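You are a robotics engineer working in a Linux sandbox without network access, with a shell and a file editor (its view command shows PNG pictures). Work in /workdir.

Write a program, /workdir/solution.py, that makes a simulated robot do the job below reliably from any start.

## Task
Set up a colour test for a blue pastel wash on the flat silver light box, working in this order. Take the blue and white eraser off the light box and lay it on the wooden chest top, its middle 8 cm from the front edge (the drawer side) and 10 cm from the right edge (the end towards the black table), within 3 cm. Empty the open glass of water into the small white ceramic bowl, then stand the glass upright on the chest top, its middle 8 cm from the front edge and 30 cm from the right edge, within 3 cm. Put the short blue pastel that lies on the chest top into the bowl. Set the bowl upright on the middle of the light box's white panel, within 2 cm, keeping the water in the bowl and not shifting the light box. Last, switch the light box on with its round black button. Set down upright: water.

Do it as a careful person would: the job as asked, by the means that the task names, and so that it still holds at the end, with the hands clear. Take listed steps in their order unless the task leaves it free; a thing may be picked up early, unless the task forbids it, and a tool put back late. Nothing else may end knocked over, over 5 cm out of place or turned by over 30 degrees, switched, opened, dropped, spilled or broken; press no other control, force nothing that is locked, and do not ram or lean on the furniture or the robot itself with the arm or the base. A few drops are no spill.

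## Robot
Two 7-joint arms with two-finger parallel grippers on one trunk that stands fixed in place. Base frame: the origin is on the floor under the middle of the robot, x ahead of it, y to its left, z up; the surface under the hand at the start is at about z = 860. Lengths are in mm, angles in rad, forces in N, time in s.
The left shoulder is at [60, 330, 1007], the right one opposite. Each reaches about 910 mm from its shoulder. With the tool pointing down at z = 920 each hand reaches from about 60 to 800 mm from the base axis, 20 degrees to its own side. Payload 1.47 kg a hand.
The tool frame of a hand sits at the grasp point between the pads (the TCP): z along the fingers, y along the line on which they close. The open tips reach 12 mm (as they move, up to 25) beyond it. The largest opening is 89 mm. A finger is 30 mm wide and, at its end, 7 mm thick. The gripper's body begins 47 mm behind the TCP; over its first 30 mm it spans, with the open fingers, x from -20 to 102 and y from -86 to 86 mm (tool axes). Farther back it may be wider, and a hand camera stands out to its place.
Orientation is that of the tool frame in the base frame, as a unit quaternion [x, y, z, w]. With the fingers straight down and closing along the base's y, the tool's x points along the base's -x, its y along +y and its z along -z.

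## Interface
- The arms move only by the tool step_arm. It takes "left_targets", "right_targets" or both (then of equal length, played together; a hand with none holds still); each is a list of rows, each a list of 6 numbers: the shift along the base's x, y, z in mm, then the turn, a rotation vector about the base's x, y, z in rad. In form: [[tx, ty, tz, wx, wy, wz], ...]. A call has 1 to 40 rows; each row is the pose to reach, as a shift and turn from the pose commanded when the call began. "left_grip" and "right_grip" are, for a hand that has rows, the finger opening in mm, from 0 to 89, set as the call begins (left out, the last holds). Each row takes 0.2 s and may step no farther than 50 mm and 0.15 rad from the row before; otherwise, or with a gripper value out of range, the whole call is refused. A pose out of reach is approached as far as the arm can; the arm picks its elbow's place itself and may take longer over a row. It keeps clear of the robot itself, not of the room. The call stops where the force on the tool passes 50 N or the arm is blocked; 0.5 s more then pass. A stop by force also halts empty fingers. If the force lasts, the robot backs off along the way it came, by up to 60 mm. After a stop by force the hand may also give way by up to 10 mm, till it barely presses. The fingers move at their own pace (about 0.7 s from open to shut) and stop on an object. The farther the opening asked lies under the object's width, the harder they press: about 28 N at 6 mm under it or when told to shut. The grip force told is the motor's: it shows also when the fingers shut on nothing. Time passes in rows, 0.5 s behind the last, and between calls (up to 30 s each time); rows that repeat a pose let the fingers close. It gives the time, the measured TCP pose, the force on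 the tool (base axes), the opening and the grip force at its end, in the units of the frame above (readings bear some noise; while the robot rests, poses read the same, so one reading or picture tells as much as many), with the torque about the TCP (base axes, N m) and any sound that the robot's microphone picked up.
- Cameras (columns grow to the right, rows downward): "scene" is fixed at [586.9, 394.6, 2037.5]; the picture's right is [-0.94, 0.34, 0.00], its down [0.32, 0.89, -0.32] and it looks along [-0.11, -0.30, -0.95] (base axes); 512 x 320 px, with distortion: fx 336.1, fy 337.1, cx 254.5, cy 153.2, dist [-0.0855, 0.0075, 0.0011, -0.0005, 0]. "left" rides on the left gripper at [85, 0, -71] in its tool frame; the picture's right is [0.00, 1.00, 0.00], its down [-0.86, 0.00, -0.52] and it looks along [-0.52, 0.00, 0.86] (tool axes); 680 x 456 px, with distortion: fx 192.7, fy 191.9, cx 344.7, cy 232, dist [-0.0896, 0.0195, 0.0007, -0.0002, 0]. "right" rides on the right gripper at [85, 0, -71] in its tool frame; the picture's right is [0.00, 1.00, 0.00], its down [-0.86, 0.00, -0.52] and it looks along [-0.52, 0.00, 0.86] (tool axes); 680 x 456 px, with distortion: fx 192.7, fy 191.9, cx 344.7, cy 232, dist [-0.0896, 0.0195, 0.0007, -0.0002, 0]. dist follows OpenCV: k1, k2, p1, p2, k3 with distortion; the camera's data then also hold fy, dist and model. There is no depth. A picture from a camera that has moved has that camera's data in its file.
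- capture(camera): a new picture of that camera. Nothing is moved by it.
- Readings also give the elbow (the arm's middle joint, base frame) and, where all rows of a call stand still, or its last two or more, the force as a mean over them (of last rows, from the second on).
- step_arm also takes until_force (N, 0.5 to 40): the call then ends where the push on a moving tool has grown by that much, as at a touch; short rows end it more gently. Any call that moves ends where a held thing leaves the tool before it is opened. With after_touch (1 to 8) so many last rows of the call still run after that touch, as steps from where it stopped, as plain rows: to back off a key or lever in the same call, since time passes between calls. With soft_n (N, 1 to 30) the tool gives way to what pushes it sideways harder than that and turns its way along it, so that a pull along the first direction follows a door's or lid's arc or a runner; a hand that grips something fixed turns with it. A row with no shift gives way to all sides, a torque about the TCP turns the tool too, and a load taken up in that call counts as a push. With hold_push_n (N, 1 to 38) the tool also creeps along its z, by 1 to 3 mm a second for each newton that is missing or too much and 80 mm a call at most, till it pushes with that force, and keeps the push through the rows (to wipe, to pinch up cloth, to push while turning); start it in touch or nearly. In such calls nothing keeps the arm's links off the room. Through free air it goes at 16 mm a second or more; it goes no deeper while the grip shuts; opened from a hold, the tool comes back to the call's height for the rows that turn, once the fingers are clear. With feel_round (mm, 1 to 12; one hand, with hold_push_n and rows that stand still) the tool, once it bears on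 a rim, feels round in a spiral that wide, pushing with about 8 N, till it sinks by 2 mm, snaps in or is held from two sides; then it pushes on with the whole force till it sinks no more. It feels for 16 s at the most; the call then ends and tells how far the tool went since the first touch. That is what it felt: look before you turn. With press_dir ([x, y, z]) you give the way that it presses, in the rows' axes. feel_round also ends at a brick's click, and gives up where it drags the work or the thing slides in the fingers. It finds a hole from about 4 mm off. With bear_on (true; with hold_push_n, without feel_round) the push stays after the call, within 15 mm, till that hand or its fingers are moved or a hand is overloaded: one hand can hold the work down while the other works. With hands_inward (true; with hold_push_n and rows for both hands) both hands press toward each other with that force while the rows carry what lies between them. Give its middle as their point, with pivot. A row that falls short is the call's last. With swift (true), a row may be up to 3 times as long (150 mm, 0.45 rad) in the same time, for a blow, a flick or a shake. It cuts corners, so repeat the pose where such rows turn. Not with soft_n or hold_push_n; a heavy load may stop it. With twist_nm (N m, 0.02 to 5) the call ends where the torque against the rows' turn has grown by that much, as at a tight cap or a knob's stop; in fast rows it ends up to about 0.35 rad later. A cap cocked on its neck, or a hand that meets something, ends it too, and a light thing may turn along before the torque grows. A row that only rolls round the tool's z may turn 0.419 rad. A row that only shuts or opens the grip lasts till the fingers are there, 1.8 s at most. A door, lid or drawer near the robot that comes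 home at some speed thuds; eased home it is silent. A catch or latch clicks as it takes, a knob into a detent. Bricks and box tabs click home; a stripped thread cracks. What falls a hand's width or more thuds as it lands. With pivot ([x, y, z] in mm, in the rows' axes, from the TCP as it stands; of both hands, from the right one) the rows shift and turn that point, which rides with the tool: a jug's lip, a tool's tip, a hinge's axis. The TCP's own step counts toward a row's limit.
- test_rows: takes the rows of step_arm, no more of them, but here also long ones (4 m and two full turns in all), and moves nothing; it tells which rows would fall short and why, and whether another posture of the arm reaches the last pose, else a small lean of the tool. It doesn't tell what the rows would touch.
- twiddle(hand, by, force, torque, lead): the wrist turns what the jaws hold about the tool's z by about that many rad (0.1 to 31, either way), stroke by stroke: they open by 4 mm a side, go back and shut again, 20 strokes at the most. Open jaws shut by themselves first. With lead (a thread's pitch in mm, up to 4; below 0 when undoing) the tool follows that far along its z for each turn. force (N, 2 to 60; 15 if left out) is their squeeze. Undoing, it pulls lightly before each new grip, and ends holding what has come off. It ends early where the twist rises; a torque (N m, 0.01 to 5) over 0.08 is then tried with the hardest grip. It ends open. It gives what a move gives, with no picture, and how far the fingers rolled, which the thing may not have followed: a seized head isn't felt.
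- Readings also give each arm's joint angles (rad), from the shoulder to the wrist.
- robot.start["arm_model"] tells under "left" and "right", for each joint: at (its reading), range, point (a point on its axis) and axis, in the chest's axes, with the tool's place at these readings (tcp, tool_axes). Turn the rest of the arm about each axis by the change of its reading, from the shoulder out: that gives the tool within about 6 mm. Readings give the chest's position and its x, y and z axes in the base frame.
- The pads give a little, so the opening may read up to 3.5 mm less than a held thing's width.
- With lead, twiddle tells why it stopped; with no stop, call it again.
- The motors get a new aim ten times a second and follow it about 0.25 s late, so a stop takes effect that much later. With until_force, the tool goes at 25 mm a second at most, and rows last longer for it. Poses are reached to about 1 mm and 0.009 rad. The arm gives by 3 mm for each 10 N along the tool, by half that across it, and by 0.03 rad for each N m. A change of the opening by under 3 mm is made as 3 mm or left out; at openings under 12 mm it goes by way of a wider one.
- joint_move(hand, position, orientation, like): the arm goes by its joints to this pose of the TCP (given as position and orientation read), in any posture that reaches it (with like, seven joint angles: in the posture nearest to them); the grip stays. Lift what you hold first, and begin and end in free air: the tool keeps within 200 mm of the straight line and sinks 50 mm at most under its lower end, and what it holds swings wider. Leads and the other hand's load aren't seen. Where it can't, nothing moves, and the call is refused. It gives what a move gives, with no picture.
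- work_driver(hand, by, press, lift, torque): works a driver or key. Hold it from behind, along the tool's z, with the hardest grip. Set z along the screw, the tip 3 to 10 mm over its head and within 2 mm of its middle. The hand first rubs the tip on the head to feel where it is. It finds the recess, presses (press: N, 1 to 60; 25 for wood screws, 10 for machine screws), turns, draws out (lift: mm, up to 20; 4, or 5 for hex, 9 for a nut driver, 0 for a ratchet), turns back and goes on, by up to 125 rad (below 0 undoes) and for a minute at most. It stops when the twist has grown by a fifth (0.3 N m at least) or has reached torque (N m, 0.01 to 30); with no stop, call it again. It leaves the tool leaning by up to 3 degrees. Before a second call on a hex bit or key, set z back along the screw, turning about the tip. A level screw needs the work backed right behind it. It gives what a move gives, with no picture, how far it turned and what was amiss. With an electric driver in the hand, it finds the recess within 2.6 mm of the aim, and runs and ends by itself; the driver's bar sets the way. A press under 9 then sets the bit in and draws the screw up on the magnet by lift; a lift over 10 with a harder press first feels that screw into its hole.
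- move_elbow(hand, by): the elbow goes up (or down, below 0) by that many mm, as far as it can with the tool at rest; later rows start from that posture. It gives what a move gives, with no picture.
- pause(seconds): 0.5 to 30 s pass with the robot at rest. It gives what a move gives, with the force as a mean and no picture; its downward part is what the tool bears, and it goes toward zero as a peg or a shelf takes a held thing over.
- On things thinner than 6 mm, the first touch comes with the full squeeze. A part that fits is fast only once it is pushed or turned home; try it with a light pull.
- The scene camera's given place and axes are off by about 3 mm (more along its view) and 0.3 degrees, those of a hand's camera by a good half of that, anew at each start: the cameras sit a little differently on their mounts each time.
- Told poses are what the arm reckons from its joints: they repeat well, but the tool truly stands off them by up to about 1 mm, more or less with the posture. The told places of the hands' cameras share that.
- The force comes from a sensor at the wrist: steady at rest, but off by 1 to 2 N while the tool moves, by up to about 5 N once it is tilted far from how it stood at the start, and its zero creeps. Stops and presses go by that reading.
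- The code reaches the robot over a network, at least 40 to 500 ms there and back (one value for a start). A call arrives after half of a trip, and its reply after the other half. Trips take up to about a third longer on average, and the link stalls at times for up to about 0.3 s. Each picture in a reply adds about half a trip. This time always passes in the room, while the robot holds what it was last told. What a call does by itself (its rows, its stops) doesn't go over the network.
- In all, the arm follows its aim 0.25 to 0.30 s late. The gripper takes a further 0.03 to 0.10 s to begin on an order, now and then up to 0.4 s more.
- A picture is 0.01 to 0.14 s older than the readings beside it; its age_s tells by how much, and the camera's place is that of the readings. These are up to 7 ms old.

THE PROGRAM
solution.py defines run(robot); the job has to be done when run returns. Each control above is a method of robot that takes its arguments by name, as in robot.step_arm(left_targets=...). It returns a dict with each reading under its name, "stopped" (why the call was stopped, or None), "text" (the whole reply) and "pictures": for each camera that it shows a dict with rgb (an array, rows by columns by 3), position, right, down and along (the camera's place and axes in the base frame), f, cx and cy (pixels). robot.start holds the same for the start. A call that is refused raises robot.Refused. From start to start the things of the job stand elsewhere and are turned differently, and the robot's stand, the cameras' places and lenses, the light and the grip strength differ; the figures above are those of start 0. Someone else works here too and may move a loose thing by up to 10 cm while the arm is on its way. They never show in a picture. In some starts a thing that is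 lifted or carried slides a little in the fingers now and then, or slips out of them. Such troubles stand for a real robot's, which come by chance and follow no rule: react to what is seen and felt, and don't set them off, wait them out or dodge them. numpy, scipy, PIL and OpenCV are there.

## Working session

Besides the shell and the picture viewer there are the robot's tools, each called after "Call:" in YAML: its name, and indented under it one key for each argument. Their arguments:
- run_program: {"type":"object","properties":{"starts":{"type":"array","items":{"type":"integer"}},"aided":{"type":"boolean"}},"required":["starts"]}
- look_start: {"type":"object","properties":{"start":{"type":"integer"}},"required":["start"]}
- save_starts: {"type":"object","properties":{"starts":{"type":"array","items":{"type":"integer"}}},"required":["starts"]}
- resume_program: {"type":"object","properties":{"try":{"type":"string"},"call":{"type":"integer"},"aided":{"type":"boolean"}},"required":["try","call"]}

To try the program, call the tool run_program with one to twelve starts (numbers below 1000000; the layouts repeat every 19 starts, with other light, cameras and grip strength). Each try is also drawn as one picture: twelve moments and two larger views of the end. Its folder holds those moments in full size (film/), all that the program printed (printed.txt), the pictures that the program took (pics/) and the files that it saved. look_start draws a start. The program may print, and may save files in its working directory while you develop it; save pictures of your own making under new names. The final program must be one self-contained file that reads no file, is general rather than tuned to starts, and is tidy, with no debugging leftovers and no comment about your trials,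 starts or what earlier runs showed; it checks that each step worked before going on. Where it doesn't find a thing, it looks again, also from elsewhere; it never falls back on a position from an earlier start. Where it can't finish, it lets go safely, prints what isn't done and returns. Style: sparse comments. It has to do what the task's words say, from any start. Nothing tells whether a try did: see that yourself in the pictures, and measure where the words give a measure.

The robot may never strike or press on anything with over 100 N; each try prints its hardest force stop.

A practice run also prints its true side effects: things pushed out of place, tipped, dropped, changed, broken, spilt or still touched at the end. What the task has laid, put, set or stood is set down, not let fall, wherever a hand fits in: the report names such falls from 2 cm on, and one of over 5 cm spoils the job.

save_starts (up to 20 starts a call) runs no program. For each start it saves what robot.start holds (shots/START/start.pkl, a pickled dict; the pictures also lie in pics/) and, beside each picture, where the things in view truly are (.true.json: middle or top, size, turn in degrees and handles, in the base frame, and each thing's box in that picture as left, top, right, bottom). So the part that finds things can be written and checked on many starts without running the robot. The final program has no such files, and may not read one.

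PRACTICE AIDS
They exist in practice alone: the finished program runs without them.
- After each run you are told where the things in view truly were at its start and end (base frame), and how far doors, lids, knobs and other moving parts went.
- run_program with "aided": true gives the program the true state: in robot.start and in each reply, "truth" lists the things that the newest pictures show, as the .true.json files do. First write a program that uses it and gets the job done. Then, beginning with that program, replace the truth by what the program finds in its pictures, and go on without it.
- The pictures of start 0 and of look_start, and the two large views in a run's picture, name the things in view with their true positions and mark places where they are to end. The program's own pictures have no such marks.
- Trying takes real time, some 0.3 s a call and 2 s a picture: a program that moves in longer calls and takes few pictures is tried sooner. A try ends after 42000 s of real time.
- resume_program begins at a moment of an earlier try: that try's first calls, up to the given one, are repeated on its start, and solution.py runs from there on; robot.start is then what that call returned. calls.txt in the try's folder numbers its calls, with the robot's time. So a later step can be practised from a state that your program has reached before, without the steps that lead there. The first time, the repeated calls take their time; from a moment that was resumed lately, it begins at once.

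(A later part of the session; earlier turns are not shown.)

```bash
cd /workdir; cat runs/009_start0/printed.txt; sed -n 16,75p runs/009_start0/log.txt | cut -c1-280; grep -n -B6 -A8 REFUSED runs/009_start0/log.txt | cut -c1-330
```

```text
Trying to lay the eraser on the chest top: the eraser slipped out of the fingers.
Trying to empty the glass into the bowl: it found no way there; nothing moved.
The colour test is set up.
real 1119 s, cpu 47 s, 52 shots {'step_arm': 905, 'joint_move': 22, 'capture': 64, 'test_rows': 33, 'pause': 29}
12 t 29.8 work/survey/park r [290.1, -400.2, 1286.8] F [0.3, -0.5, -0.2] M [0.08, 0.07, -0.01] w 0.0 21.9 q [-0.3, -0.8, -0.1, 1.9, 0.1, 1.7, -0.3] 
13 t 30.8 work/survey/park r [290.0, -400.3, 1286.9] F [0.3, -0.5, -0.1] M [0.07, 0.08, 0.0] w 0.0 21.6 q [-0.2, -0.8, -0.1, 1.9, 0.0, 1.7, -0.2] 
15 t 37.5 work/move/take/go l [469.1, 294.4, 978.3] F [-0.2, -0.1, 0.1] M [0.02, -0.04, 0.0] w 42.0 0.0 q [0.3, -0.2, -0.2, 2.2, -0.1, 1.1, -1.4] 
16   shot 5 left work/move/take/close_in/confirm/view
     SPOT eraser 1 [] ([471.0, 292.0, 882.0], -89) err 2.5
17 t 39.7 work/move/take/close_in/go l [471.1, 290.6, 943.8] F [0.1, 0.1, 0.3] M [-0.02, 0.02, 0.0] w 42.0 0.0 q [0.4, -0.2, -0.2, 2.3, -0.0, 1.0, -1.4] 
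18   shot 6 left work/move/take/close_in/confirm/view
     SPOT eraser 1 [] ([471.0, 292.0, 882.0], -89) err 2.8
19 t 42.7 work/move/take/close_in/feel l [470.5, 292.0, 908.3] F [-0.1, 0.0, -0.1] M [0.0, -0.01, 0.0] w 42.0 0.0 q [0.4, -0.1, -0.3, 2.3, -0.0, 0.9, -1.4] 
20 t 44.4 work/move/take/grip l [470.7, 291.8, 908.4] F [-0.2, -0.1, 0.1] M [0.01, -0.03, -0.01] w 22.0 23.1 q [0.4, -0.1, -0.3, 2.3, -0.0, 0.9, -1.4] 
22 t 46.7 work/move/put/carry/go l [470.7, 291.8, 933.3] F [0.0, 0.0, 0.1] M [0.0, -0.01, -0.01] w 12.8 0.1 q [0.3, -0.2, -0.2, 2.3, -0.0, 1.0, -1.4] stopped in row 7 (left hand): the held thing left the tool; the commanded pose is now the measured one
23 t 48.3 work/move/put/carry/go/load/load l [470.6, 291.8, 933.1] F [0.0, 0.1, 0.1] M [-0.01, 0.0, -0.01] w 12.8 0.0 q [0.3, -0.2, -0.2, 2.3, -0.0, 1.0, -1.4] 
     LOAD -0.08
24 t 50.2 work/move/put/carry/go/check_held l [470.5, 292.0, 973.2] F [-0.3, -0.1, -0.1] M [0.02, -0.04, -0.01] w 38.0 0.0 q [0.3, -0.2, -0.2, 2.2, -0.1, 1.1, -1.4] 
25 t 54.8 work/survey/park l [290.3, 289.4, 1287.3] F [0.2, -0.6, -0.2] M [0.08, 0.02, 0.03] w 38.0 0.1 q [-0.0, -0.8, 0.1, 1.9, 0.0, 1.7, 0.1] 
26   shot 7 right work/survey/view
27   shot 8 left work/survey/view
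28 t 59.1 work/survey r [333.4, 84.1, 1149.5] F [0.5, -0.5, -0.4] M [0.09, 0.07, 0.0] w 0.0 22.0 q [-0.5, -0.8, 1.2, 1.8, 0.4, 1.3, 0.6] 
29   shot 9 right work/survey/view
30 t 61.7 work/survey r [536.8, -17.2, 1150.7] F [0.3, -0.4, -0.2] M [0.08, 0.07, 0.0] w 0.0 21.4 q [-1.0, -0.5, 1.4, 1.7, 0.3, 1.0, 0.4] 
31   shot 10 right work/survey/view
32 t 64.3 work/survey r [341.8, -186.2, 1149.7] F [0.5, -0.5, -0.4] M [0.08, 0.08, 0.0] w 0.0 21.9 q [-0.3, -1.1, 0.5, 2.4, 0.4, 1.2, 0.1] 
33   shot 11 right work/survey/view
     SPOT bowl 5 [0.61] ([459.0, -234.0, 860.0], 0) err 3.2
     SPOT glass 5 [0.34] ([520.0, 3.0, 860.0], 0) err 3.2
     SPOT eraser 5 [] ([470.0, 294.0, 882.0], -87) err 4.0
     SPOT pastel 5 [] ([579.0, 23.0, 860.0], 88) err 3.8
34 t 69.6 work/survey/park r [290.8, -400.3, 1287.1] F [0.6, -0.3, -0.3] M [0.05, 0.11, -0.01] w 0.0 21.4 q [-0.3, -0.8, -0.1, 1.8, 0.1, 1.7, -0.3] 
35 t 70.6 work/survey/park r [289.9, -399.4, 1287.3] F [0.0, -0.4, -0.2] M [0.07, 0.04, 0.01] w 0.0 21.7 q [-0.2, -0.8, -0.1, 1.8, 0.0, 1.7, -0.2] 
37 t 77.4 work/move/take/go l [469.5, 294.4, 978.2] F [-0.3, 0.0, 0.3] M [-0.01, -0.06, 0.0] w 42.0 0.1 q [0.4, -0.2, -0.3, 2.2, -0.1, 1.1, -1.4] 
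38   shot 12 left work/move/take/close_in/confirm/view
     SPOT eraser 1 [] ([472.0, 292.0, 882.0], -87) err 3.2
39 t 79.6 work/move/take/close_in/go l [471.6, 292.2, 943.8] F [-0.6, -0.4, 0.1] M [0.07, -0.08, -0.01] w 42.0 0.0 q [0.4, -0.2, -0.3, 2.3, -0.0, 1.0, -1.4] 
40   shot 13 left work/move/take/close_in/confirm/view
     SPOT eraser 1 [] ([472.0, 292.0, 882.0], -90) err 2.9
41 t 82.6 work/move/take/close_in/feel l [473.0, 291.9, 908.6] F [-0.3, 0.0, 0.2] M [0.0, -0.05, -0.01] w 42.0 0.0 q [0.4, -0.1, -0.3, 2.3, -0.0, 0.9, -1.4] 
42 t 84.3 work/move/take/grip l [472.9, 291.9, 908.6] F [-0.1, 0.0, 0.3] M [0.0, -0.05, -0.01] w 22.0 22.9 q [0.4, -0.1, -0.3, 2.3, -0.0, 0.9, -1.4] 
     TRUE eraser [473.0, 291.0, 888.0] yaw -87.0 tilt 0
44 t 86.6 work/move/put/carry/go l [473.1, 291.5, 933.1] F [-0.4, -0.1, -0.4] M [0.01, -0.07, -0.01] w 22.0 22.3 q [0.4, -0.1, -0.3, 2.3, -0.0, 1.0, -1.4] 
     TRUE eraser [473.0, 290.0, 912.0] yaw -87.0 tilt 0
45 t 91.6 work/move/put/carry/go l [355.2, -210.6, 932.6] F [-0.2, 0.1, -0.1] M [-0.01, -0.03, 0.0] w 22.0 23.2 q [0.9, 0.5, 0.2, 1.4, -0.1, 1.2, -1.6] 
     TRUE eraser [355.0, -211.0, 912.0] yaw -156.0 tilt 1
46 t 93.6 work/move/put/set_down/go l [356.4, -210.2, 906.2] F [-0.3, 0.1, -0.1] M [-0.02, -0.05, 0.0] w 22.0 23.2 q [0.9, 0.6, 0.2, 1.5, -0.1, 1.1, -1.6] 
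     TRUE eraser [356.0, -211.0, 886.0] yaw -156.0 tilt 1
47 t 96.7 work/move/put/set_down/feel l [355.7, -210.2, 886.9] F [-0.2, -0.2, 0.5] M [0.03, -0.05, -0.01] w 22.0 22.6 q [0.9, 0.6, 0.2, 1.5, -0.1, 1.1, -1.6] stopped in row 12 (left hand): the force on the tool changed by as much as was asked; the commanded pose now lies on the r
     TRUE eraser [355.0, -211.0, 866.0] yaw -156.0 tilt 0
48 t 98.1 work/move/put/set_down/release/grip l [355.7, -210.2, 886.9] F [-0.3, -0.2, 0.0] M [0.03, -0.06, 0.0] w 38.0 0.0 q [0.9, 0.6, 0.2, 1.5, -0.1, 1.1, -1.6] 
49 t 100.7 work/move/put/set_down/release l [355.5, -210.5, 956.6] F [-0.1, -0.3, 0.2] M [0.04, -0.02, 0.0] w 38.0 0.0 q [0.9, 0.5, 0.2, 1.4, -0.1, 1.3, -1.6] 
50 t 107.2 work/survey/park l [290.3, 291.0, 1287.0] F [0.1, -0.6, -0.2] M [0.09, -0.02, 0.03] w 38.0 0.1 q [0.4, -0.8, -0.0, 1.9, -0.1, 1.7, 0.3] 
     TRUE small bowl [486.0, -169.0, 883.0] yaw 45.0 tilt 0
51 t 108.4 work/survey/park l [290.2, 290.2, 1287.0] F [0.1, -0.6, -0.1] M [0.08, 0.0, 0.03] w 38.0 0.0 q [0.1, -0.8, 0.1, 1.9, -0.0, 1.7, 0.1] 
52   shot 14 right work/survey/view
53   shot 15 left work/survey/view
54 t 112.7 work/survey r [331.6, 82.9, 1149.9] F [0.6, -0.5, -0.2] M [0.08, 0.12, 0.01] w 0.0 21.5 q [-0.5, -0.8, 1.1, 1.8, 0.4, 1.3, 0.6] 
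55   shot 16 right work/survey/view
56 t 115.3 work/survey r [537.7, -18.0, 1150.6] F [0.6, -0.4, -0.3] M [0.08, 0.09, -0.01] w 0.0 22.0 q [-1.0, -0.5, 1.4, 1.7, 0.3, 1.0, 0.4] 
57   shot 17 right work/survey/view
58 t 117.9 work/survey r [340.6, -186.6, 1149.0] F [0.7, -0.6, -0.4] M [0.1, 0.11, 0.01] w 0.0 22.2 q [-0.3, -1.1, 0.5, 2.4, 0.4, 1.2, 0.1] 
59   shot 18 right work/survey/view
     SPOT bowl 5 [0.62] ([488.0, -166.0, 860.0], 0) err 3.8
131-     TRUE water jar [355.0, -17.0, 929.0] yaw -124.0 tilt 0
132-93 t 203.0 work/empty_glass/put/set_down/feel r [354.7, -17.1, 939.8] F [0.7, 0.6, -0.9] M [-0.06, 0.1, -0.1] w 72.5 28.0 q [-1.0, -1.2, 1.6, 1.7, 0.3, 1.6, 1.8] stopped in row 13 (right hand): the force on the tool changed by as much as was asked; the commanded pose now lies on the row's line, as far along as the tool got
133-     TRUE water jar [355.0, -17.0, 910.0] yaw -124.0 tilt 0
134-94 t 204.5 work/empty_glass/put/set_down/release/grip r [354.7, -17.1, 939.8] F [0.7, 0.5, -1.0] M [-0.15, 0.11, -0.12] w 88.7 0.0 q [-1.0, -1.2, 1.6, 1.7, 0.3, 1.6, 1.8] 
135-95 t 206.9 work/empty_glass/put/set_down/release r [338.8, 38.2, 979.7] F [0.6, 0.2, -1.0] M [-0.12, 0.11, -0.1] w 88.7 0.1 q [-1.1, -1.2, 1.7, 1.4, 0.3, 1.9, 1.8] 
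136-96 t 208.6 work/survey/park r [339.1, 37.6, 1095.5] F [1.0, 0.2, -1.4] M [-0.15, 0.12, -0.12] w 88.7 0.0 q [-1.2, -1.1, 1.6, 1.1, 0.1, 2.1, 1.7] right hand out of reach, approached as far as the arm can: row 5 (row 5: the arm would meet the other arm; short by 40.0 mm and 0.0 rad)
137:REFUSED joint_move work/survey/park it found no way there; nothing moved
138-97 t 209.6 work/survey/park r [338.8, 37.7, 1095.0] F [0.7, 0.2, -1.1] M [-0.12, 0.1, -0.11] w 88.7 0.1 q [-1.2, -1.1, 1.6, 1.1, 0.1, 2.1, 1.7] right hand out of reach, approached as far as the arm can: row 1 (row 1: the arm would meet the other arm; short by 11.0 mm and 0.0 rad)
139-98 t 212.6 work/survey/park r [290.9, -400.0, 1286.5] F [0.4, -0.4, -0.1] M [0.07, 0.09, -0.03] w 88.7 0.0 q [-0.2, -0.8, -0.1, 1.9, 0.0, 1.7, -0.2] 
140-99   shot 29 right work/survey/view
141-100   shot 30 left work/survey/view
142-101 t 216.9 work/survey r [331.0, 83.7, 1150.1] F [0.3, -0.5, -0.4] M [0.1, 0.07, 0.0] w 0.0 22.9 q [-0.5, -0.8, 1.1, 1.8, 0.4, 1.3, 0.7] 
143-102   shot 31 right work/survey/view
144-103 t 219.5 work/survey r [536.9, -18.1, 1150.7] F [0.2, -0.4, -0.3] M [0.07, 0.07, -0.01] w 0.0 22.6 q [-1.0, -0.5, 1.4, 1.7, 0.3, 1.0, 0.4] 
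145-104   shot 32 right work/survey/view
```

```bash
cd /workdir && cat runs/009_start12/printed.txt; sed -n 46,140p runs/009_start12/log.txt | grep -v "survey/view\|work/survey r" | cut -c1-280
```

```text
Trying to empty the glass into the bowl: the glass slipped out of the fingers.
The colour test is set up.
real 1713 s, cpu 55 s, 53 shots {'step_arm': 1247, 'joint_move': 63, 'capture': 87, 'test_rows': 190, 'pause': 41}
     SPOT bowl 5 [0.62] ([545.0, -197.0, 860.0], 0) err 2.8
     SPOT glass 5 [0.35] ([656.0, 14.0, 860.0], 0) err 2.8
     SPOT eraser 5 [] ([403.0, -224.0, 860.0], -90) err 3.3
     SPOT pastel 5 [] ([391.0, -147.0, 860.0], 59) err 1.7
39 t 86.3 work/survey/park r [289.8, -400.1, 1286.5] F [0.4, 0.4, -0.3] M [-0.05, 0.03, -0.03] w 0.0 15.7 q [-0.3, -0.8, -0.1, 1.8, 0.1, 1.7, -0.3] 
40 t 87.4 work/survey/park r [290.0, -399.7, 1286.4] F [0.4, 0.1, -0.8] M [-0.01, 0.02, -0.01] w 0.0 16.4 q [-0.2, -0.8, -0.1, 1.9, 0.0, 1.7, -0.2] 
42 t 103.1 work/empty_glass/bring_to_bowl/take/go r [611.2, 50.7, 978.7] F [0.4, 0.1, -0.2] M [-0.02, 0.01, -0.04] w 88.7 0.2 q [-1.6, -1.1, 1.9, 1.3, 0.1, 1.1, 1.4] 
43   shot 12 right work/empty_glass/bring_to_bowl/take/close_in/confirm/view
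     SPOT glass 1 [0.46] ([654.0, 13.0, 860.0], 0) err 1.1
44 t 105.5 work/empty_glass/bring_to_bowl/take/close_in/go r [630.7, 33.2, 959.9] F [0.6, 0.2, -0.3] M [-0.06, 0.03, -0.07] w 88.7 0.1 q [-1.6, -1.1, 1.9, 1.4, 0.1, 1.0, 1.4] 
45   shot 13 right work/empty_glass/bring_to_bowl/take/close_in/confirm/view
     SPOT glass 1 [0.49] ([654.0, 13.0, 860.0], 0) err 1.1
46 t 108.8 work/empty_glass/bring_to_bowl/take/close_in/feel r [653.1, 14.1, 939.0] F [0.5, 0.3, 0.1] M [-0.03, 0.05, -0.07] w 88.7 0.1 q [-1.6, -1.2, 1.9, 1.4, 0.1, 0.9, 1.4] 
47   shot 14 right work/empty_glass/bring_to_bowl/take/close_in/confirm/view
     SPOT glass 1 [0.4] ([653.0, 14.0, 860.0], 0) err 0.4
48 t 110.5 work/empty_glass/bring_to_bowl/take/grip r [653.1, 14.1, 939.0] F [1.0, 1.0, -0.1] M [-0.05, 0.02, -0.07] w 73.6 17.7 q [-1.6, -1.2, 1.9, 1.4, 0.1, 0.9, 1.4] 
50 t 113.6 work/empty_glass/bring_to_bowl/carry/go r [653.2, 13.8, 985.1] F [0.5, 0.2, -0.2] M [-0.03, 0.02, -0.06] w 64.8 0.0 q [-1.6, -1.1, 1.9, 1.3, 0.1, 1.0, 1.3] stopped in row 9 (right hand): the held thing left the tool; the commanded pose is now the measured one
     TRUE water jar [658.0, 18.0, 910.0] yaw 175.0 tilt 0
51 t 115.2 work/empty_glass/bring_to_bowl/carry/go/load/load r [653.2, 13.8, 985.1] F [0.3, 0.1, -0.2] M [-0.03, -0.01, -0.03] w 64.8 0.0 q [-1.6, -1.1, 1.9, 1.3, 0.1, 1.0, 1.3] 
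     LOAD 0.19
52 t 117.1 work/empty_glass/bring_to_bowl/carry/go/check_held r [653.1, 13.8, 1025.6] F [0.5, 0.2, 0.0] M [-0.03, 0.04, -0.06] w 88.7 0.1 q [-1.7, -1.1, 1.8, 1.3, 0.1, 1.1, 1.3] 
53 t 121.7 work/survey/park r [289.7, -400.1, 1286.8] F [0.7, 0.2, -0.4] M [-0.02, 0.06, -0.02] w 88.7 0.1 q [-0.2, -0.8, -0.1, 1.9, 0.0, 1.7, -0.3] 
54 t 122.6 work/survey/park r [289.8, -399.7, 1286.8] F [0.5, 0.5, -0.4] M [-0.06, 0.03, -0.04] w 88.7 0.0 q [-0.2, -0.8, -0.1, 1.9, 0.0, 1.7, -0.2] 
     SPOT bowl 5 [0.62] ([546.0, -197.0, 860.0], 0) err 3.8
     SPOT glass 5 [0.35] ([662.0, 19.0, 860.0], 0) err 3.8
     SPOT eraser 5 [] ([403.0, -224.0, 860.0], -89) err 3.5
     SPOT pastel 5 [] ([391.0, -147.0, 860.0], 57) err 1.9
63 t 138.7 work/survey/park r [289.8, -400.7, 1287.4] F [0.5, 0.3, -0.7] M [-0.04, 0.03, -0.02] w 0.0 16.1 q [-0.3, -0.8, -0.1, 1.8, 0.1, 1.7, -0.3] 
64 t 139.8 work/survey/park r [290.1, -399.9, 1287.4] F [0.5, 0.3, -0.6] M [-0.04, 0.05, -0.02] w 0.0 16.5 q [-0.2, -0.8, -0.1, 1.9, 0.0, 1.7, -0.2] 
66 t 155.9 work/empty_glass/bring_to_bowl/take/go r [617.1, 55.9, 978.0] F [0.5, 0.0, -0.2] M [-0.02, 0.03, -0.04] w 88.7 0.0 q [-1.6, -1.1, 1.9, 1.3, 0.1, 1.1, 1.4] 
67   shot 20 right work/empty_glass/bring_to_bowl/take/close_in/confirm/view
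     SPOT glass 1 [0.48] ([659.0, 18.0, 860.0], 0) err 0.8
68 t 158.3 work/empty_glass/bring_to_bowl/take/close_in/go r [635.7, 36.9, 958.9] F [0.5, 0.1, -0.2] M [-0.04, 0.03, -0.05] w 88.7 0.1 q [-1.6, -1.2, 1.9, 1.3, 0.1, 1.0, 1.4] 
69   shot 21 right work/empty_glass/bring_to_bowl/take/close_in/confirm/view
     SPOT glass 1 [0.49] ([659.0, 18.0, 860.0], 0) err 0.8
70 t 161.6 work/empty_glass/bring_to_bowl/take/close_in/feel r [657.8, 18.9, 939.5] F [0.5, 0.1, -0.1] M [-0.02, 0.04, -0.06] w 88.7 0.0 q [-1.7, -1.2, 1.9, 1.3, 0.1, 1.0, 1.4] 
71   shot 22 right work/empty_glass/bring_to_bowl/take/close_in/confirm/view
     SPOT glass 1 [0.4] ([658.0, 19.0, 860.0], 0) err 0.8
72 t 163.6 work/empty_glass/bring_to_bowl/take/grip r [657.9, 18.8, 939.8] F [1.3, 0.6, -0.1] M [-0.04, 0.04, -0.08] w 73.6 16.5 q [-1.7, -1.2, 1.9, 1.3, 0.1, 1.0, 1.4] 
74 t 166.6 work/empty_glass/bring_to_bowl/carry/go r [658.1, 18.3, 984.9] F [0.5, 0.0, -2.8] M [-0.04, 0.0, -0.04] w 73.6 16.5 q [-1.7, -1.1, 1.9, 1.3, 0.1, 1.0, 1.3] 
     TRUE water jar [658.0, 17.0, 955.0] yaw 174.0 tilt 0
75   shot 23 right work/empty_glass/bring_to_bowl/carry/check_glass/view
     HELD 0.56 [-2. -1. -2.]
76 t 170.9 work/empty_glass/bring_to_bowl/carry/go r [514.8, -86.0, 985.1] F [0.1, -0.6, -2.2] M [0.07, 0.0, 0.01] w 73.6 16.5 q [-1.4, -1.1, 1.7, 1.6, 0.1, 1.5, 1.7] 
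     TRUE water jar [515.0, -86.0, 955.0] yaw 140.0 tilt 0
77   shot 24 right work/empty_glass/bring_to_bowl/carry/check_glass/view
     HELD 0.45 [-0.  0. -2.]
78   shot 25 right work/empty_glass/bring_to_bowl/bowl_shift/view
     SPOT bowl 1 [0.6] ([543.0, -199.0, 860.0], 0) err 1.9
79 t 176.5 work/empty_glass/tip/go r [526.7, -141.6, 990.8] F [0.0, 0.1, -2.4] M [-0.07, -0.01, 0.0] w 73.6 16.7 q [-1.4, -0.6, 1.6, 1.8, 0.4, 1.3, 1.4] 
     TRUE water jar [522.0, -123.0, 968.0] yaw 148.0 tilt 40
80   shot 26 right work/empty_glass/bowl_shift/view
     SPOT bowl 1 [0.61] ([543.0, -198.0, 860.0], 0) err 1.1
81 t 178.5 work/empty_glass/load/load r [526.7, -141.7, 990.8] F [-0.2, 0.0, -2.6] M [-0.07, -0.04, 0.0] w 73.6 16.8 q [-1.4, -0.6, 1.6, 1.8, 0.4, 1.3, 1.4] 
     LOAD 2.53
82 t 186.8 work/empty_glass/tip/go r [530.1, -153.7, 969.1] F [0.0, 0.1, -2.5] M [-0.1, -0.02, -0.01] w 73.6 16.4 q [-1.7, -0.4, 1.8, 1.9, 0.7, 1.3, 1.1] 
     TRUE water jar [522.0, -127.0, 961.0] yaw 173.0 tilt 73
83 t 195.1 work/empty_glass/tip/go r [535.8, -174.4, 966.0] F [0.6, 0.4, -1.5] M [-0.11, 0.02, 0.07] w 73.6 16.8 q [-2.3, -0.5, 2.1, 1.8, 1.1, 1.7, 0.8] 
     TRUE water jar [528.0, -147.0, 975.0] yaw -143.0 tilt 106
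84 t 197.2 work/empty_glass/load/load r [535.7, -174.4, 966.2] F [0.5, 0.3, -1.4] M [-0.12, 0.02, 0.07] w 73.6 16.6 q [-2.3, -0.5, 2.1, 1.8, 1.1, 1.7, 0.8] 
     LOAD 1.46
85 t 199.4 work/empty_glass/load/load r [535.8, -174.4, 966.2] F [0.6, 0.2, -1.4] M [-0.1, 0.03, 0.07] w 73.6 16.3 q [-2.3, -0.5, 2.1, 1.8, 1.1, 1.7, 0.8] 
     LOAD 1.47
86 t 203.1 work/empty_glass/tip/go r [527.1, -141.8, 991.0] F [-0.2, -0.2, -1.8] M [-0.02, -0.05, 0.01] w 73.3 16.3 q [-1.4, -0.6, 1.6, 1.8, 0.3, 1.3, 1.4] 
     TRUE water jar [522.0, -124.0, 968.0] yaw 144.0 tilt 38
87 t 204.8 work/empty_glass/load/load r [527.0, -141.7, 990.8] F [-0.2, -0.1, -1.9] M [-0.04, -0.05, 0.01] w 73.3 16.5 q [-1.4, -0.6, 1.7, 1.8, 0.4, 1.3, 1.4] 
     LOAD 1.90
88   shot 27 right work/empty_glass/view
     TINT 0.074
89 t 208.6 work/empty_glass/tip/go r [511.9, -88.1, 985.1] F [-0.1, -0.4, -1.7] M [0.03, -0.02, 0.03] w 73.3 16.3 q [-1.4, -1.1, 1.7, 1.6, 0.1, 1.5, 1.7] 
     TRUE water jar [512.0, -89.0, 955.0] yaw 138.0 tilt 2
91 t 210.3 work/empty_glass/put/carry/go r [511.8, -88.3, 985.2] F [0.0, -0.6, -1.6] M [0.06, -0.01, 0.02] w 73.3 15.6 q [-1.4, -1.1, 1.7, 1.6, 0.1, 1.5, 1.7] 
92   shot 28 right work/empty_glass/put/carry/check_glass/view
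     HELD 0.44 [-1.  0. -2.]
93 t 214.2 work/empty_glass/put/carry/go r [405.0, -17.4, 984.8] F [0.1, -0.5, -1.6] M [0.06, 0.01, 0.0] w 73.3 15.9 q [-1.2, -1.1, 1.7, 1.6, 0.1, 1.7, 1.8] 
     TRUE water jar [405.0, -18.0, 954.0] yaw 138.0 tilt 2
94   shot 29 right work/empty_glass/put/carry/check_glass/view
     HELD 0.58 [-1.  0. -2.]
95 t 217.2 work/empty_glass/put/set_down/go r [406.0, -17.8, 958.9] F [0.0, -0.5, -1.5] M [0.06, 0.01, 0.0] w 73.3 15.9 q [-1.2, -1.1, 1.7, 1.6, 0.1, 1.6, 1.8] 
     TRUE water jar [406.0, -19.0, 929.0] yaw 138.0 tilt 2
96 t 220.1 work/empty_glass/put/set_down/feel r [405.8, -18.2, 941.7] F [-0.2, -0.6, 0.3] M [0.12, 0.0, 0.03] w 73.3 16.1 q [-1.2, -1.1, 1.8, 1.6, 0.2, 1.6, 1.8] stopped in row 11 (right hand): the force on the tool changed by as much as was asked; the commanded pose now lies on 
     TRUE water jar [406.0, -19.0, 911.0] yaw 138.0 tilt 2
97 t 221.6 work/empty_glass/put/set_down/release/grip r [405.8, -18.1, 941.7] F [0.1, -0.6, 0.1] M [0.06, 0.01, 0.0] w 88.7 0.1 q [-1.2, -1.1, 1.8, 1.6, 0.2, 1.6, 1.8] 
     TRUE water jar [406.0, -20.0, 910.0] yaw 137.0 tilt 0
98 t 224.1 work/empty_glass/put/set_down/release r [390.2, 37.9, 982.0] F [0.0, -0.6, 0.1] M [0.06, 0.0, 0.02] w 88.7 0.0 q [-1.3, -1.1, 1.8, 1.3, 0.2, 1.8, 1.8] 
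99 t 228.4 work/survey/park r [290.2, -400.2, 1287.0] F [0.7, 0.2, -0.5] M [-0.02, 0.08, -0.02] w 88.7 0.1 q [0.2, -0.9, -0.2, 1.9, -0.2, 1.7, -0.0] 
```

```bash
cd /workdir && for s in 0 10 12 14 18; do echo == $s; grep "SPOT\|HELD\|TINT\|GLOW" runs/009_start$s/log.txt | awk '{ if ($1=="SPOT") printf "%s%s:%s/%s ", substr($2,1,1),$3,$4,$NF; else printf "%s ", $0 }' | sed 's/  */ /g; s/\[\]\///g'; echo; done; tail -42 runs/009_start18/log.txt | grep -v "survey/view\|work/survey r" | cut -c1-250
```

```text
== 0
b5:[0.61]/3.2 g5:[0.35]/1.7 e5:3.7 p5:3.7 e1:2.5 e1:2.8 b5:[0.61]/3.2 g5:[0.34]/3.2 e5:4.0 p5:3.8 e1:3.2 e1:2.9 b5:[0.62]/3.8 g5:[0.32]/1.7 e5:1.8 p5:3.9 g1:[0.48]/1.3 g1:[0.51]/1.3 g1:[0.42]/0.4 HELD 0.5 [-2. 0. 0.] HELD 0.48 [-2. -1. -2.] b1:[0.61]/2.5 b1:[0.6]/1.3 TINT 0.088 HELD 0.48 [-2. -1. -2.] HELD 0.6 [-1. -1. -2.] b5:[0.63]/3.8 g5:[0.34]/0.3 e5:2.3 p5:3.1 p1:2.5 p1:2.2 b1:[0.62]/1.2 b5:[0.62]/4.6 g5:[0.31]/0.3 e5:1.8 p5:2.0 b1:[0.61]/1.6 b1:[0.61]/2.4 b1:[0.54]/1.0 b5:[0.53]/3.5 g5:[0.32]/0.3 e5:1.9 p5:8.9 GLOW 0.17 GLOW 0.88 
== 10
b5:[0.64]/1.8 g5:[0.35]/0.6 e5:3.3 p5:1.4 e1:3.3 e1:4.0 b5:[0.64]/1.8 g5:[0.33]/1.8 e5:2.5 p5:1.5 g1:[0.46]/0.6 g1:[0.51]/0.6 g1:[0.4]/0.6 HELD 0.54 [-2. 0. -0.] HELD 0.48 [-4. -1. -0.] b1:[0.65]/1.8 b1:[0.63]/0.9 TINT 0.079 HELD 0.43 [-2. -1. 0.] HELD 0.57 [-2. 0. 0.] b5:[0.63]/1.8 g5:[0.33]/2.0 e5:2.4 p5:1.5 p1:0.6 p1:1.0 b1:[0.57]/1.8 b5:[0.63]/1.8 g5:[0.34]/2.9 e5:3.1 p5:2.6 b1:[0.57]/2.0 b1:[0.56]/1.7 b1:[0.58]/1.5 b5:[0.56]/1.8 g5:[0.33]/4.4 e5:3.0 p5:441.1 GLOW 0.05 GLOW 0.89 
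== 12
b5:[0.62]/3.8 g5:[0.36]/2.8 e5:2.2 p5:2.1 e1:1.5 e1:1.3 b5:[0.62]/2.8 g5:[0.35]/2.8 e5:3.3 p5:1.7 g1:[0.46]/1.1 g1:[0.49]/1.1 g1:[0.4]/0.4 b5:[0.62]/3.8 g5:[0.35]/3.8 e5:3.5 p5:1.9 g1:[0.48]/0.8 g1:[0.49]/0.8 g1:[0.4]/0.8 HELD 0.56 [-2. -1. -2.] HELD 0.45 [-0. 0. -2.] b1:[0.6]/1.9 b1:[0.61]/1.1 TINT 0.074 HELD 0.44 [-1. 0. -2.] HELD 0.58 [-1. 0. -2.] b5:[0.62]/3.8 g5:[0.32]/0.8 e5:3.3 p5:1.9 p1:3.2 p1:3.1 b1:[0.59]/0.8 b5:[0.63]/3.8 g5:[0.34]/0.8 e5:3.5 p5:3.7 b1:[0.53]/1.9 b1:[0.53]/1.9 b1:[0.52]/1.8 b5:[0.52]/4.1 g5:[0.33]/0.8 e5:3.3 p5:487.5 GLOW 0.07 GLOW 0.92 
== 14
b5:[0.61]/4.5 g5:[0.32]/2.1 e5:8.0 p5:3.8 e1:1.4 e1:2.2 b5:[0.6]/4.5 g5:[0.32]/3.5 e5:2.0 p5:4.0 g1:[0.48]/2.9 g1:[0.54]/2.1 g1:[0.41]/1.6 HELD 0.55 [-2. 2. 2.] HELD 0.49 [-4. 2. 0.] b1:[0.59]/4.2 b1:[0.58]/3.2 TINT 0.084 HELD 0.44 [-4. 2. 0.] HELD 0.57 [-2. 2. 0.] b5:[0.6]/4.7 g5:[0.32]/0.5 e5:1.9 p5:3.6 p1:2.1 p1:1.8 b1:[0.53]/0.7 b5:[0.6]/4.5 g5:[0.32]/7.2 e5:1.8 p5:0.6 b1:[0.59]/2.0 b1:[0.58]/2.2 b1:[0.55]/1.4 b5:[0.52]/3.0 g5:[0.32]/5.7 e5:2.1 p5:13.4 GLOW 0.05 GLOW 0.86 
== 18
b5:[0.59]/4.4 g5:[0.36]/5.7 e5:8.5 p5:4.8 e1:1.4 e1:1.0 b5:[0.59]/4.4 g5:[0.37]/5.7 e5:3.8 p5:4.6 g1:[0.46]/2.4 g1:[0.54]/1.5 g1:[0.43]/1.8 HELD 0.6 [-2. 1. 0.] HELD 0.52 [-2. 1. 0.] b1:[0.57]/3.3 b1:[0.54]/2.4 TINT 0.079 HELD 0.48 [-2. 1. 0.] HELD 0.61 [-2. 2. 0.] b5:[0.6]/4.0 g5:[0.32]/2.5 e5:3.8 p5:4.5 p1:2.4 p1:2.5 b1:[0.53]/3.5 b5:[0.61]/3.3 g5:[0.32]/2.5 e5:3.7 p5:0.4 b1:[0.6]/1.1 b1:[0.56]/2.3 b1:[0.56]/0.8 b5:[0.55]/5.1 g5:[0.33]/2.5 e5:3.5 p5:565.1 GLOW 0.31 GLOW 1.03 
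115   shot 35 left work/move/take/close_in/confirm/view
     SPOT bowl 1 [0.6] ([485.0, -260.0, 860.0], 0) err 1.1
116 t 262.5 work/move/take/close_in/go l [437.9, -211.8, 941.1] F [-0.9, 0.1, 0.6] M [0.01, -0.11, 0.02] w 26.0 0.1 q [0.6, 0.5, 0.4, 1.6, -0.3, 0.8, -1.2] hardest press of base, trunk or arm so far: 81 N stops so far: 1
117   shot 36 left work/move/take/close_in/confirm/view
     SPOT bowl 1 [0.56] ([482.0, -259.0, 860.0], 0) err 2.3
118 t 265.3 work/move/take/close_in/feel l [443.4, -220.1, 908.4] F [-0.8, 0.0, 0.8] M [0.03, -0.1, 0.03] w 26.0 0.1 q [0.7, 0.6, 0.4, 1.6, -0.4, 0.8, -1.2] hardest press of base, trunk or arm so far: 81 N stops so far: 1
119   shot 37 left work/move/take/close_in/confirm/view
     SPOT bowl 1 [0.56] ([484.0, -260.0, 860.0], 0) err 0.8
120 t 267.2 work/move/take/grip l [444.0, -219.3, 908.4] F [-1.7, -0.1, 0.8] M [0.14, -0.11, 0.04] w 6.4 28.3 q [0.7, 0.6, 0.4, 1.6, -0.4, 0.8, -1.2] hardest press of base, trunk or arm so far: 81 N stops so far: 1
122 t 269.8 work/move/put/carry/go l [444.3, -219.5, 954.3] F [-0.9, -0.1, -1.8] M [0.11, -0.01, 0.02] w 6.4 28.0 q [0.6, 0.5, 0.4, 1.5, -0.3, 0.9, -1.2] hardest press of base, trunk or arm so far: 81 N stops so far: 1
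     TRUE small bowl [486.0, -259.0, 929.0] yaw 77.0 tilt 0
123 t 277.6 work/move/put/carry/go l [444.7, 334.1, 953.1] F [-0.8, 0.1, -1.5] M [0.1, 0.0, 0.02] w 6.4 27.9 q [0.0, -0.4, -0.1, 2.5, 0.2, 0.8, -2.6] hardest press of base, trunk or arm so far: 81 N stops so far: 1
     TRUE small bowl [486.0, 295.0, 928.0] yaw 77.0 tilt 0
124 t 281.2 work/move/put/set_down/feel l [445.1, 334.1, 930.4] F [-1.1, 0.2, -1.0] M [0.08, -0.04, 0.02] w 6.4 27.5 q [0.0, -0.4, -0.1, 2.6, 0.3, 0.8, -2.6] hardest press of base, trunk or arm so far: 81 N stops so far: 1 stopped in row 15 (left han
     TRUE small bowl [487.0, 294.0, 905.0] yaw 77.0 tilt 0
125 t 282.8 work/move/put/set_down/release/grip l [445.2, 334.1, 930.4] F [-1.1, -0.1, 0.8] M [0.03, -0.14, 0.04] w 22.1 0.0 q [0.0, -0.4, -0.1, 2.6, 0.3, 0.8, -2.6] hardest press of base, trunk or arm so far: 81 N stops so far: 1
126 t 285.2 work/move/put/set_down/release l [430.1, 348.4, 997.3] F [-0.8, 0.0, 0.5] M [0.02, -0.11, 0.02] w 22.1 0.1 q [-0.0, -0.5, -0.1, 2.5, 0.2, 1.0, -2.6] hardest press of base, trunk or arm so far: 81 N stops so far: 1
127 t 290.9 work/survey/park l [290.3, 289.6, 1286.8] F [-1.0, 0.0, 1.1] M [0.02, -0.09, -0.01] w 22.1 0.1 q [-0.7, -0.9, 0.2, 1.8, 0.4, 1.8, -0.3] hardest press of base, trunk or arm so far: 81 N stops so far: 1
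128 t 292.6 work/survey/park l [290.4, 289.2, 1287.4] F [-1.0, 0.0, 1.4] M [0.01, -0.08, -0.02] w 22.1 0.0 q [0.1, -0.8, 0.1, 1.9, -0.0, 1.7, 0.1] hardest press of base, trunk or arm so far: 81 N stops so far: 1
     SPOT bowl 5 [0.55] ([484.0, 298.0, 882.0], 0) err 5.1
     SPOT glass 5 [0.33] ([350.0, -16.0, 860.0], 0) err 2.5
     SPOT eraser 5 [] ([357.0, -213.0, 860.0], -32) err 3.5
     SPOT pastel 5 [] ([482.0, 310.0, 882.0], -31) err 565.1
137 t 307.2 work/survey/park r [290.0, -400.7, 1287.1] F [0.7, 0.2, -0.2] M [-0.02, 0.1, -0.01] w 0.0 22.8 q [-0.3, -0.8, -0.1, 1.9, 0.1, 1.7, -0.3] hardest press of base, trunk or arm so far: 81 N stops so far: 1
138 t 308.1 work/survey/park r [290.0, -400.5, 1286.7] F [0.4, 0.2, -0.2] M [-0.03, 0.05, -0.01] w 0.0 22.2 q [-0.2, -0.8, -0.1, 1.9, 0.0, 1.7, -0.2] hardest press of base, trunk or arm so far: 81 N stops so far: 1
140 t 313.3 work/switch_on/go r [338.7, 128.7, 979.2] F [0.1, 0.3, 0.2] M [-0.03, 0.02, 0.01] w 0.0 22.0 q [0.4, 0.3, 0.8, 1.7, -0.2, 1.2, -0.4] hardest press of base, trunk or arm so far: 81 N stops so far: 1
141   shot 43 right work/switch_on/view
     GLOW 0.31
142 t 315.7 work/switch_on/go r [337.9, 128.0, 917.0] F [0.2, 0.0, 0.0] M [0.0, 0.04, 0.0] w 0.0 22.9 q [0.3, 0.4, 0.8, 1.8, -0.3, 1.1, -0.3] hardest press of base, trunk or arm so far: 81 N stops so far: 1
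143 t 319.3 work/switch_on/feel r [337.8, 128.6, 905.5] F [-1.0, -1.7, 6.3] M [-0.07, 0.02, 0.0] w 0.0 21.9 q [0.3, 0.4, 0.8, 1.9, -0.3, 1.0, -0.3] heard: click hardest press of base, trunk or arm so far: 81 N stops so far: 1
144 t 321.5 work/switch_on/go r [338.2, 127.9, 976.1] F [0.0, 0.1, 0.0] M [-0.02, 0.01, 0.0] w 0.0 22.6 q [0.3, 0.3, 0.8, 1.7, -0.2, 1.2, -0.4] hardest press of base, trunk or arm so far: 81 N stops so far: 1
145   shot 44 right work/switch_on/view
     GLOW 1.03
146 t 326.3 park r [289.9, -400.2, 1287.3] F [0.1, 0.6, 0.1] M [-0.06, 0.04, -0.03] w 0.0 22.9 q [-0.2, -0.8, -0.1, 1.9, 0.0, 1.7, -0.2] hardest press of base, trunk or arm so far: 81 N stops so far: 1
```

```bash
cd /workdir && ls runs/009_start18 runs/009_start18/film
```

```text
runs/009_start18:
calls.txt
film
film.png
log.txt
pics
printed.txt
shots.pkl
solution.py

runs/009_start18/film:
00_0s.png
01_19s.png
02_39s.png
03_59s.png
04_79s.png
05_112s.png
06_139s.png
07_166s.png
08_196s.png
09_236s.png
10_281s.png
11_326s.png
```

```bash
cd /workdir && grep -l "hardest press" runs/*/log.txt runs/*/printed.txt; for f in $(grep -l "hardest press" runs/*/log.txt); do echo $f; grep -m1 -B5 -A5 "hardest press" $f | cut -c1-420; done; cat runs/009_start18/printed.txt; grep -n -i "stop" runs/009_start18/calls.txt | cut -c1-300
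```

```text
runs/009_start18/log.txt
runs/009_start18/log.txt
     TRUE eraser [358.0, -215.0, 886.0] yaw -37.0 tilt 0
26 t 58.7 work/move/put/set_down/feel l [360.3, -218.1, 888.8] F [-0.6, -0.3, 1.2] M [0.07, -0.07, 0.03] w 22.1 23.0 q [1.4, 0.5, -0.3, 1.7, 0.1, 0.8, 0.4] stopped in row 13 (left hand): the force on the tool changed by as much as was asked; the commanded pose now lies on the row's line, as far along as the tool got
     TRUE eraser [358.0, -216.0, 866.0] yaw -37.0 tilt 0
27 t 60.1 work/move/put/set_down/release/grip l [360.3, -218.1, 888.8] F [-0.5, -0.3, 0.5] M [0.04, -0.06, 0.02] w 38.1 0.2 q [1.4, 0.5, -0.3, 1.7, 0.1, 0.8, 0.4] 
28 t 62.5 work/move/put/set_down/release l [348.8, -209.7, 957.8] F [-0.7, 0.0, 0.5] M [0.0, -0.09, 0.01] w 38.1 0.0 q [1.4, 0.4, -0.3, 1.7, 0.0, 0.9, 0.4] 
29 t 68.1 work/survey/park l [288.2, 259.5, 1279.4] F [-0.7, -0.3, 1.2] M [0.04, -0.03, 0.01] w 38.1 0.1 q [1.1, -0.9, -0.2, 1.8, -0.5, 1.9, 0.7] the left forearm leant on something, up to 81 N hardest press of base, trunk or arm so far: 81 N stops so far: 1 stopped in row 18 (left hand): the arm was blocked (forea
30 t 70.0 work/survey/park l [290.2, 289.5, 1287.4] F [-0.6, -0.2, 1.0] M [0.03, -0.04, 0.0] w 38.1 0.0 q [0.1, -0.8, 0.1, 1.9, -0.0, 1.7, 0.1] hardest press of base, trunk or arm so far: 81 N stops so far: 1
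31   shot 7 right work/survey/view
32   shot 8 left work/survey/view
33 t 74.3 work/survey r [334.2, 85.0, 1149.1] F [0.3, -0.1, 0.2] M [0.02, 0.04, 0.01] w 0.0 18.7 q [-0.5, -0.8, 1.2, 1.8, 0.4, 1.3, 0.6] hardest press of base, trunk or arm so far: 81 N stops so far: 1
34   shot 9 right work/survey/view
The colour test is set up.
real 1070 s, cpu 51 s, 45 shots {'step_arm': 853, 'joint_move': 18, 'capture': 57, 'test_rows': 37, 'pause': 17}
```

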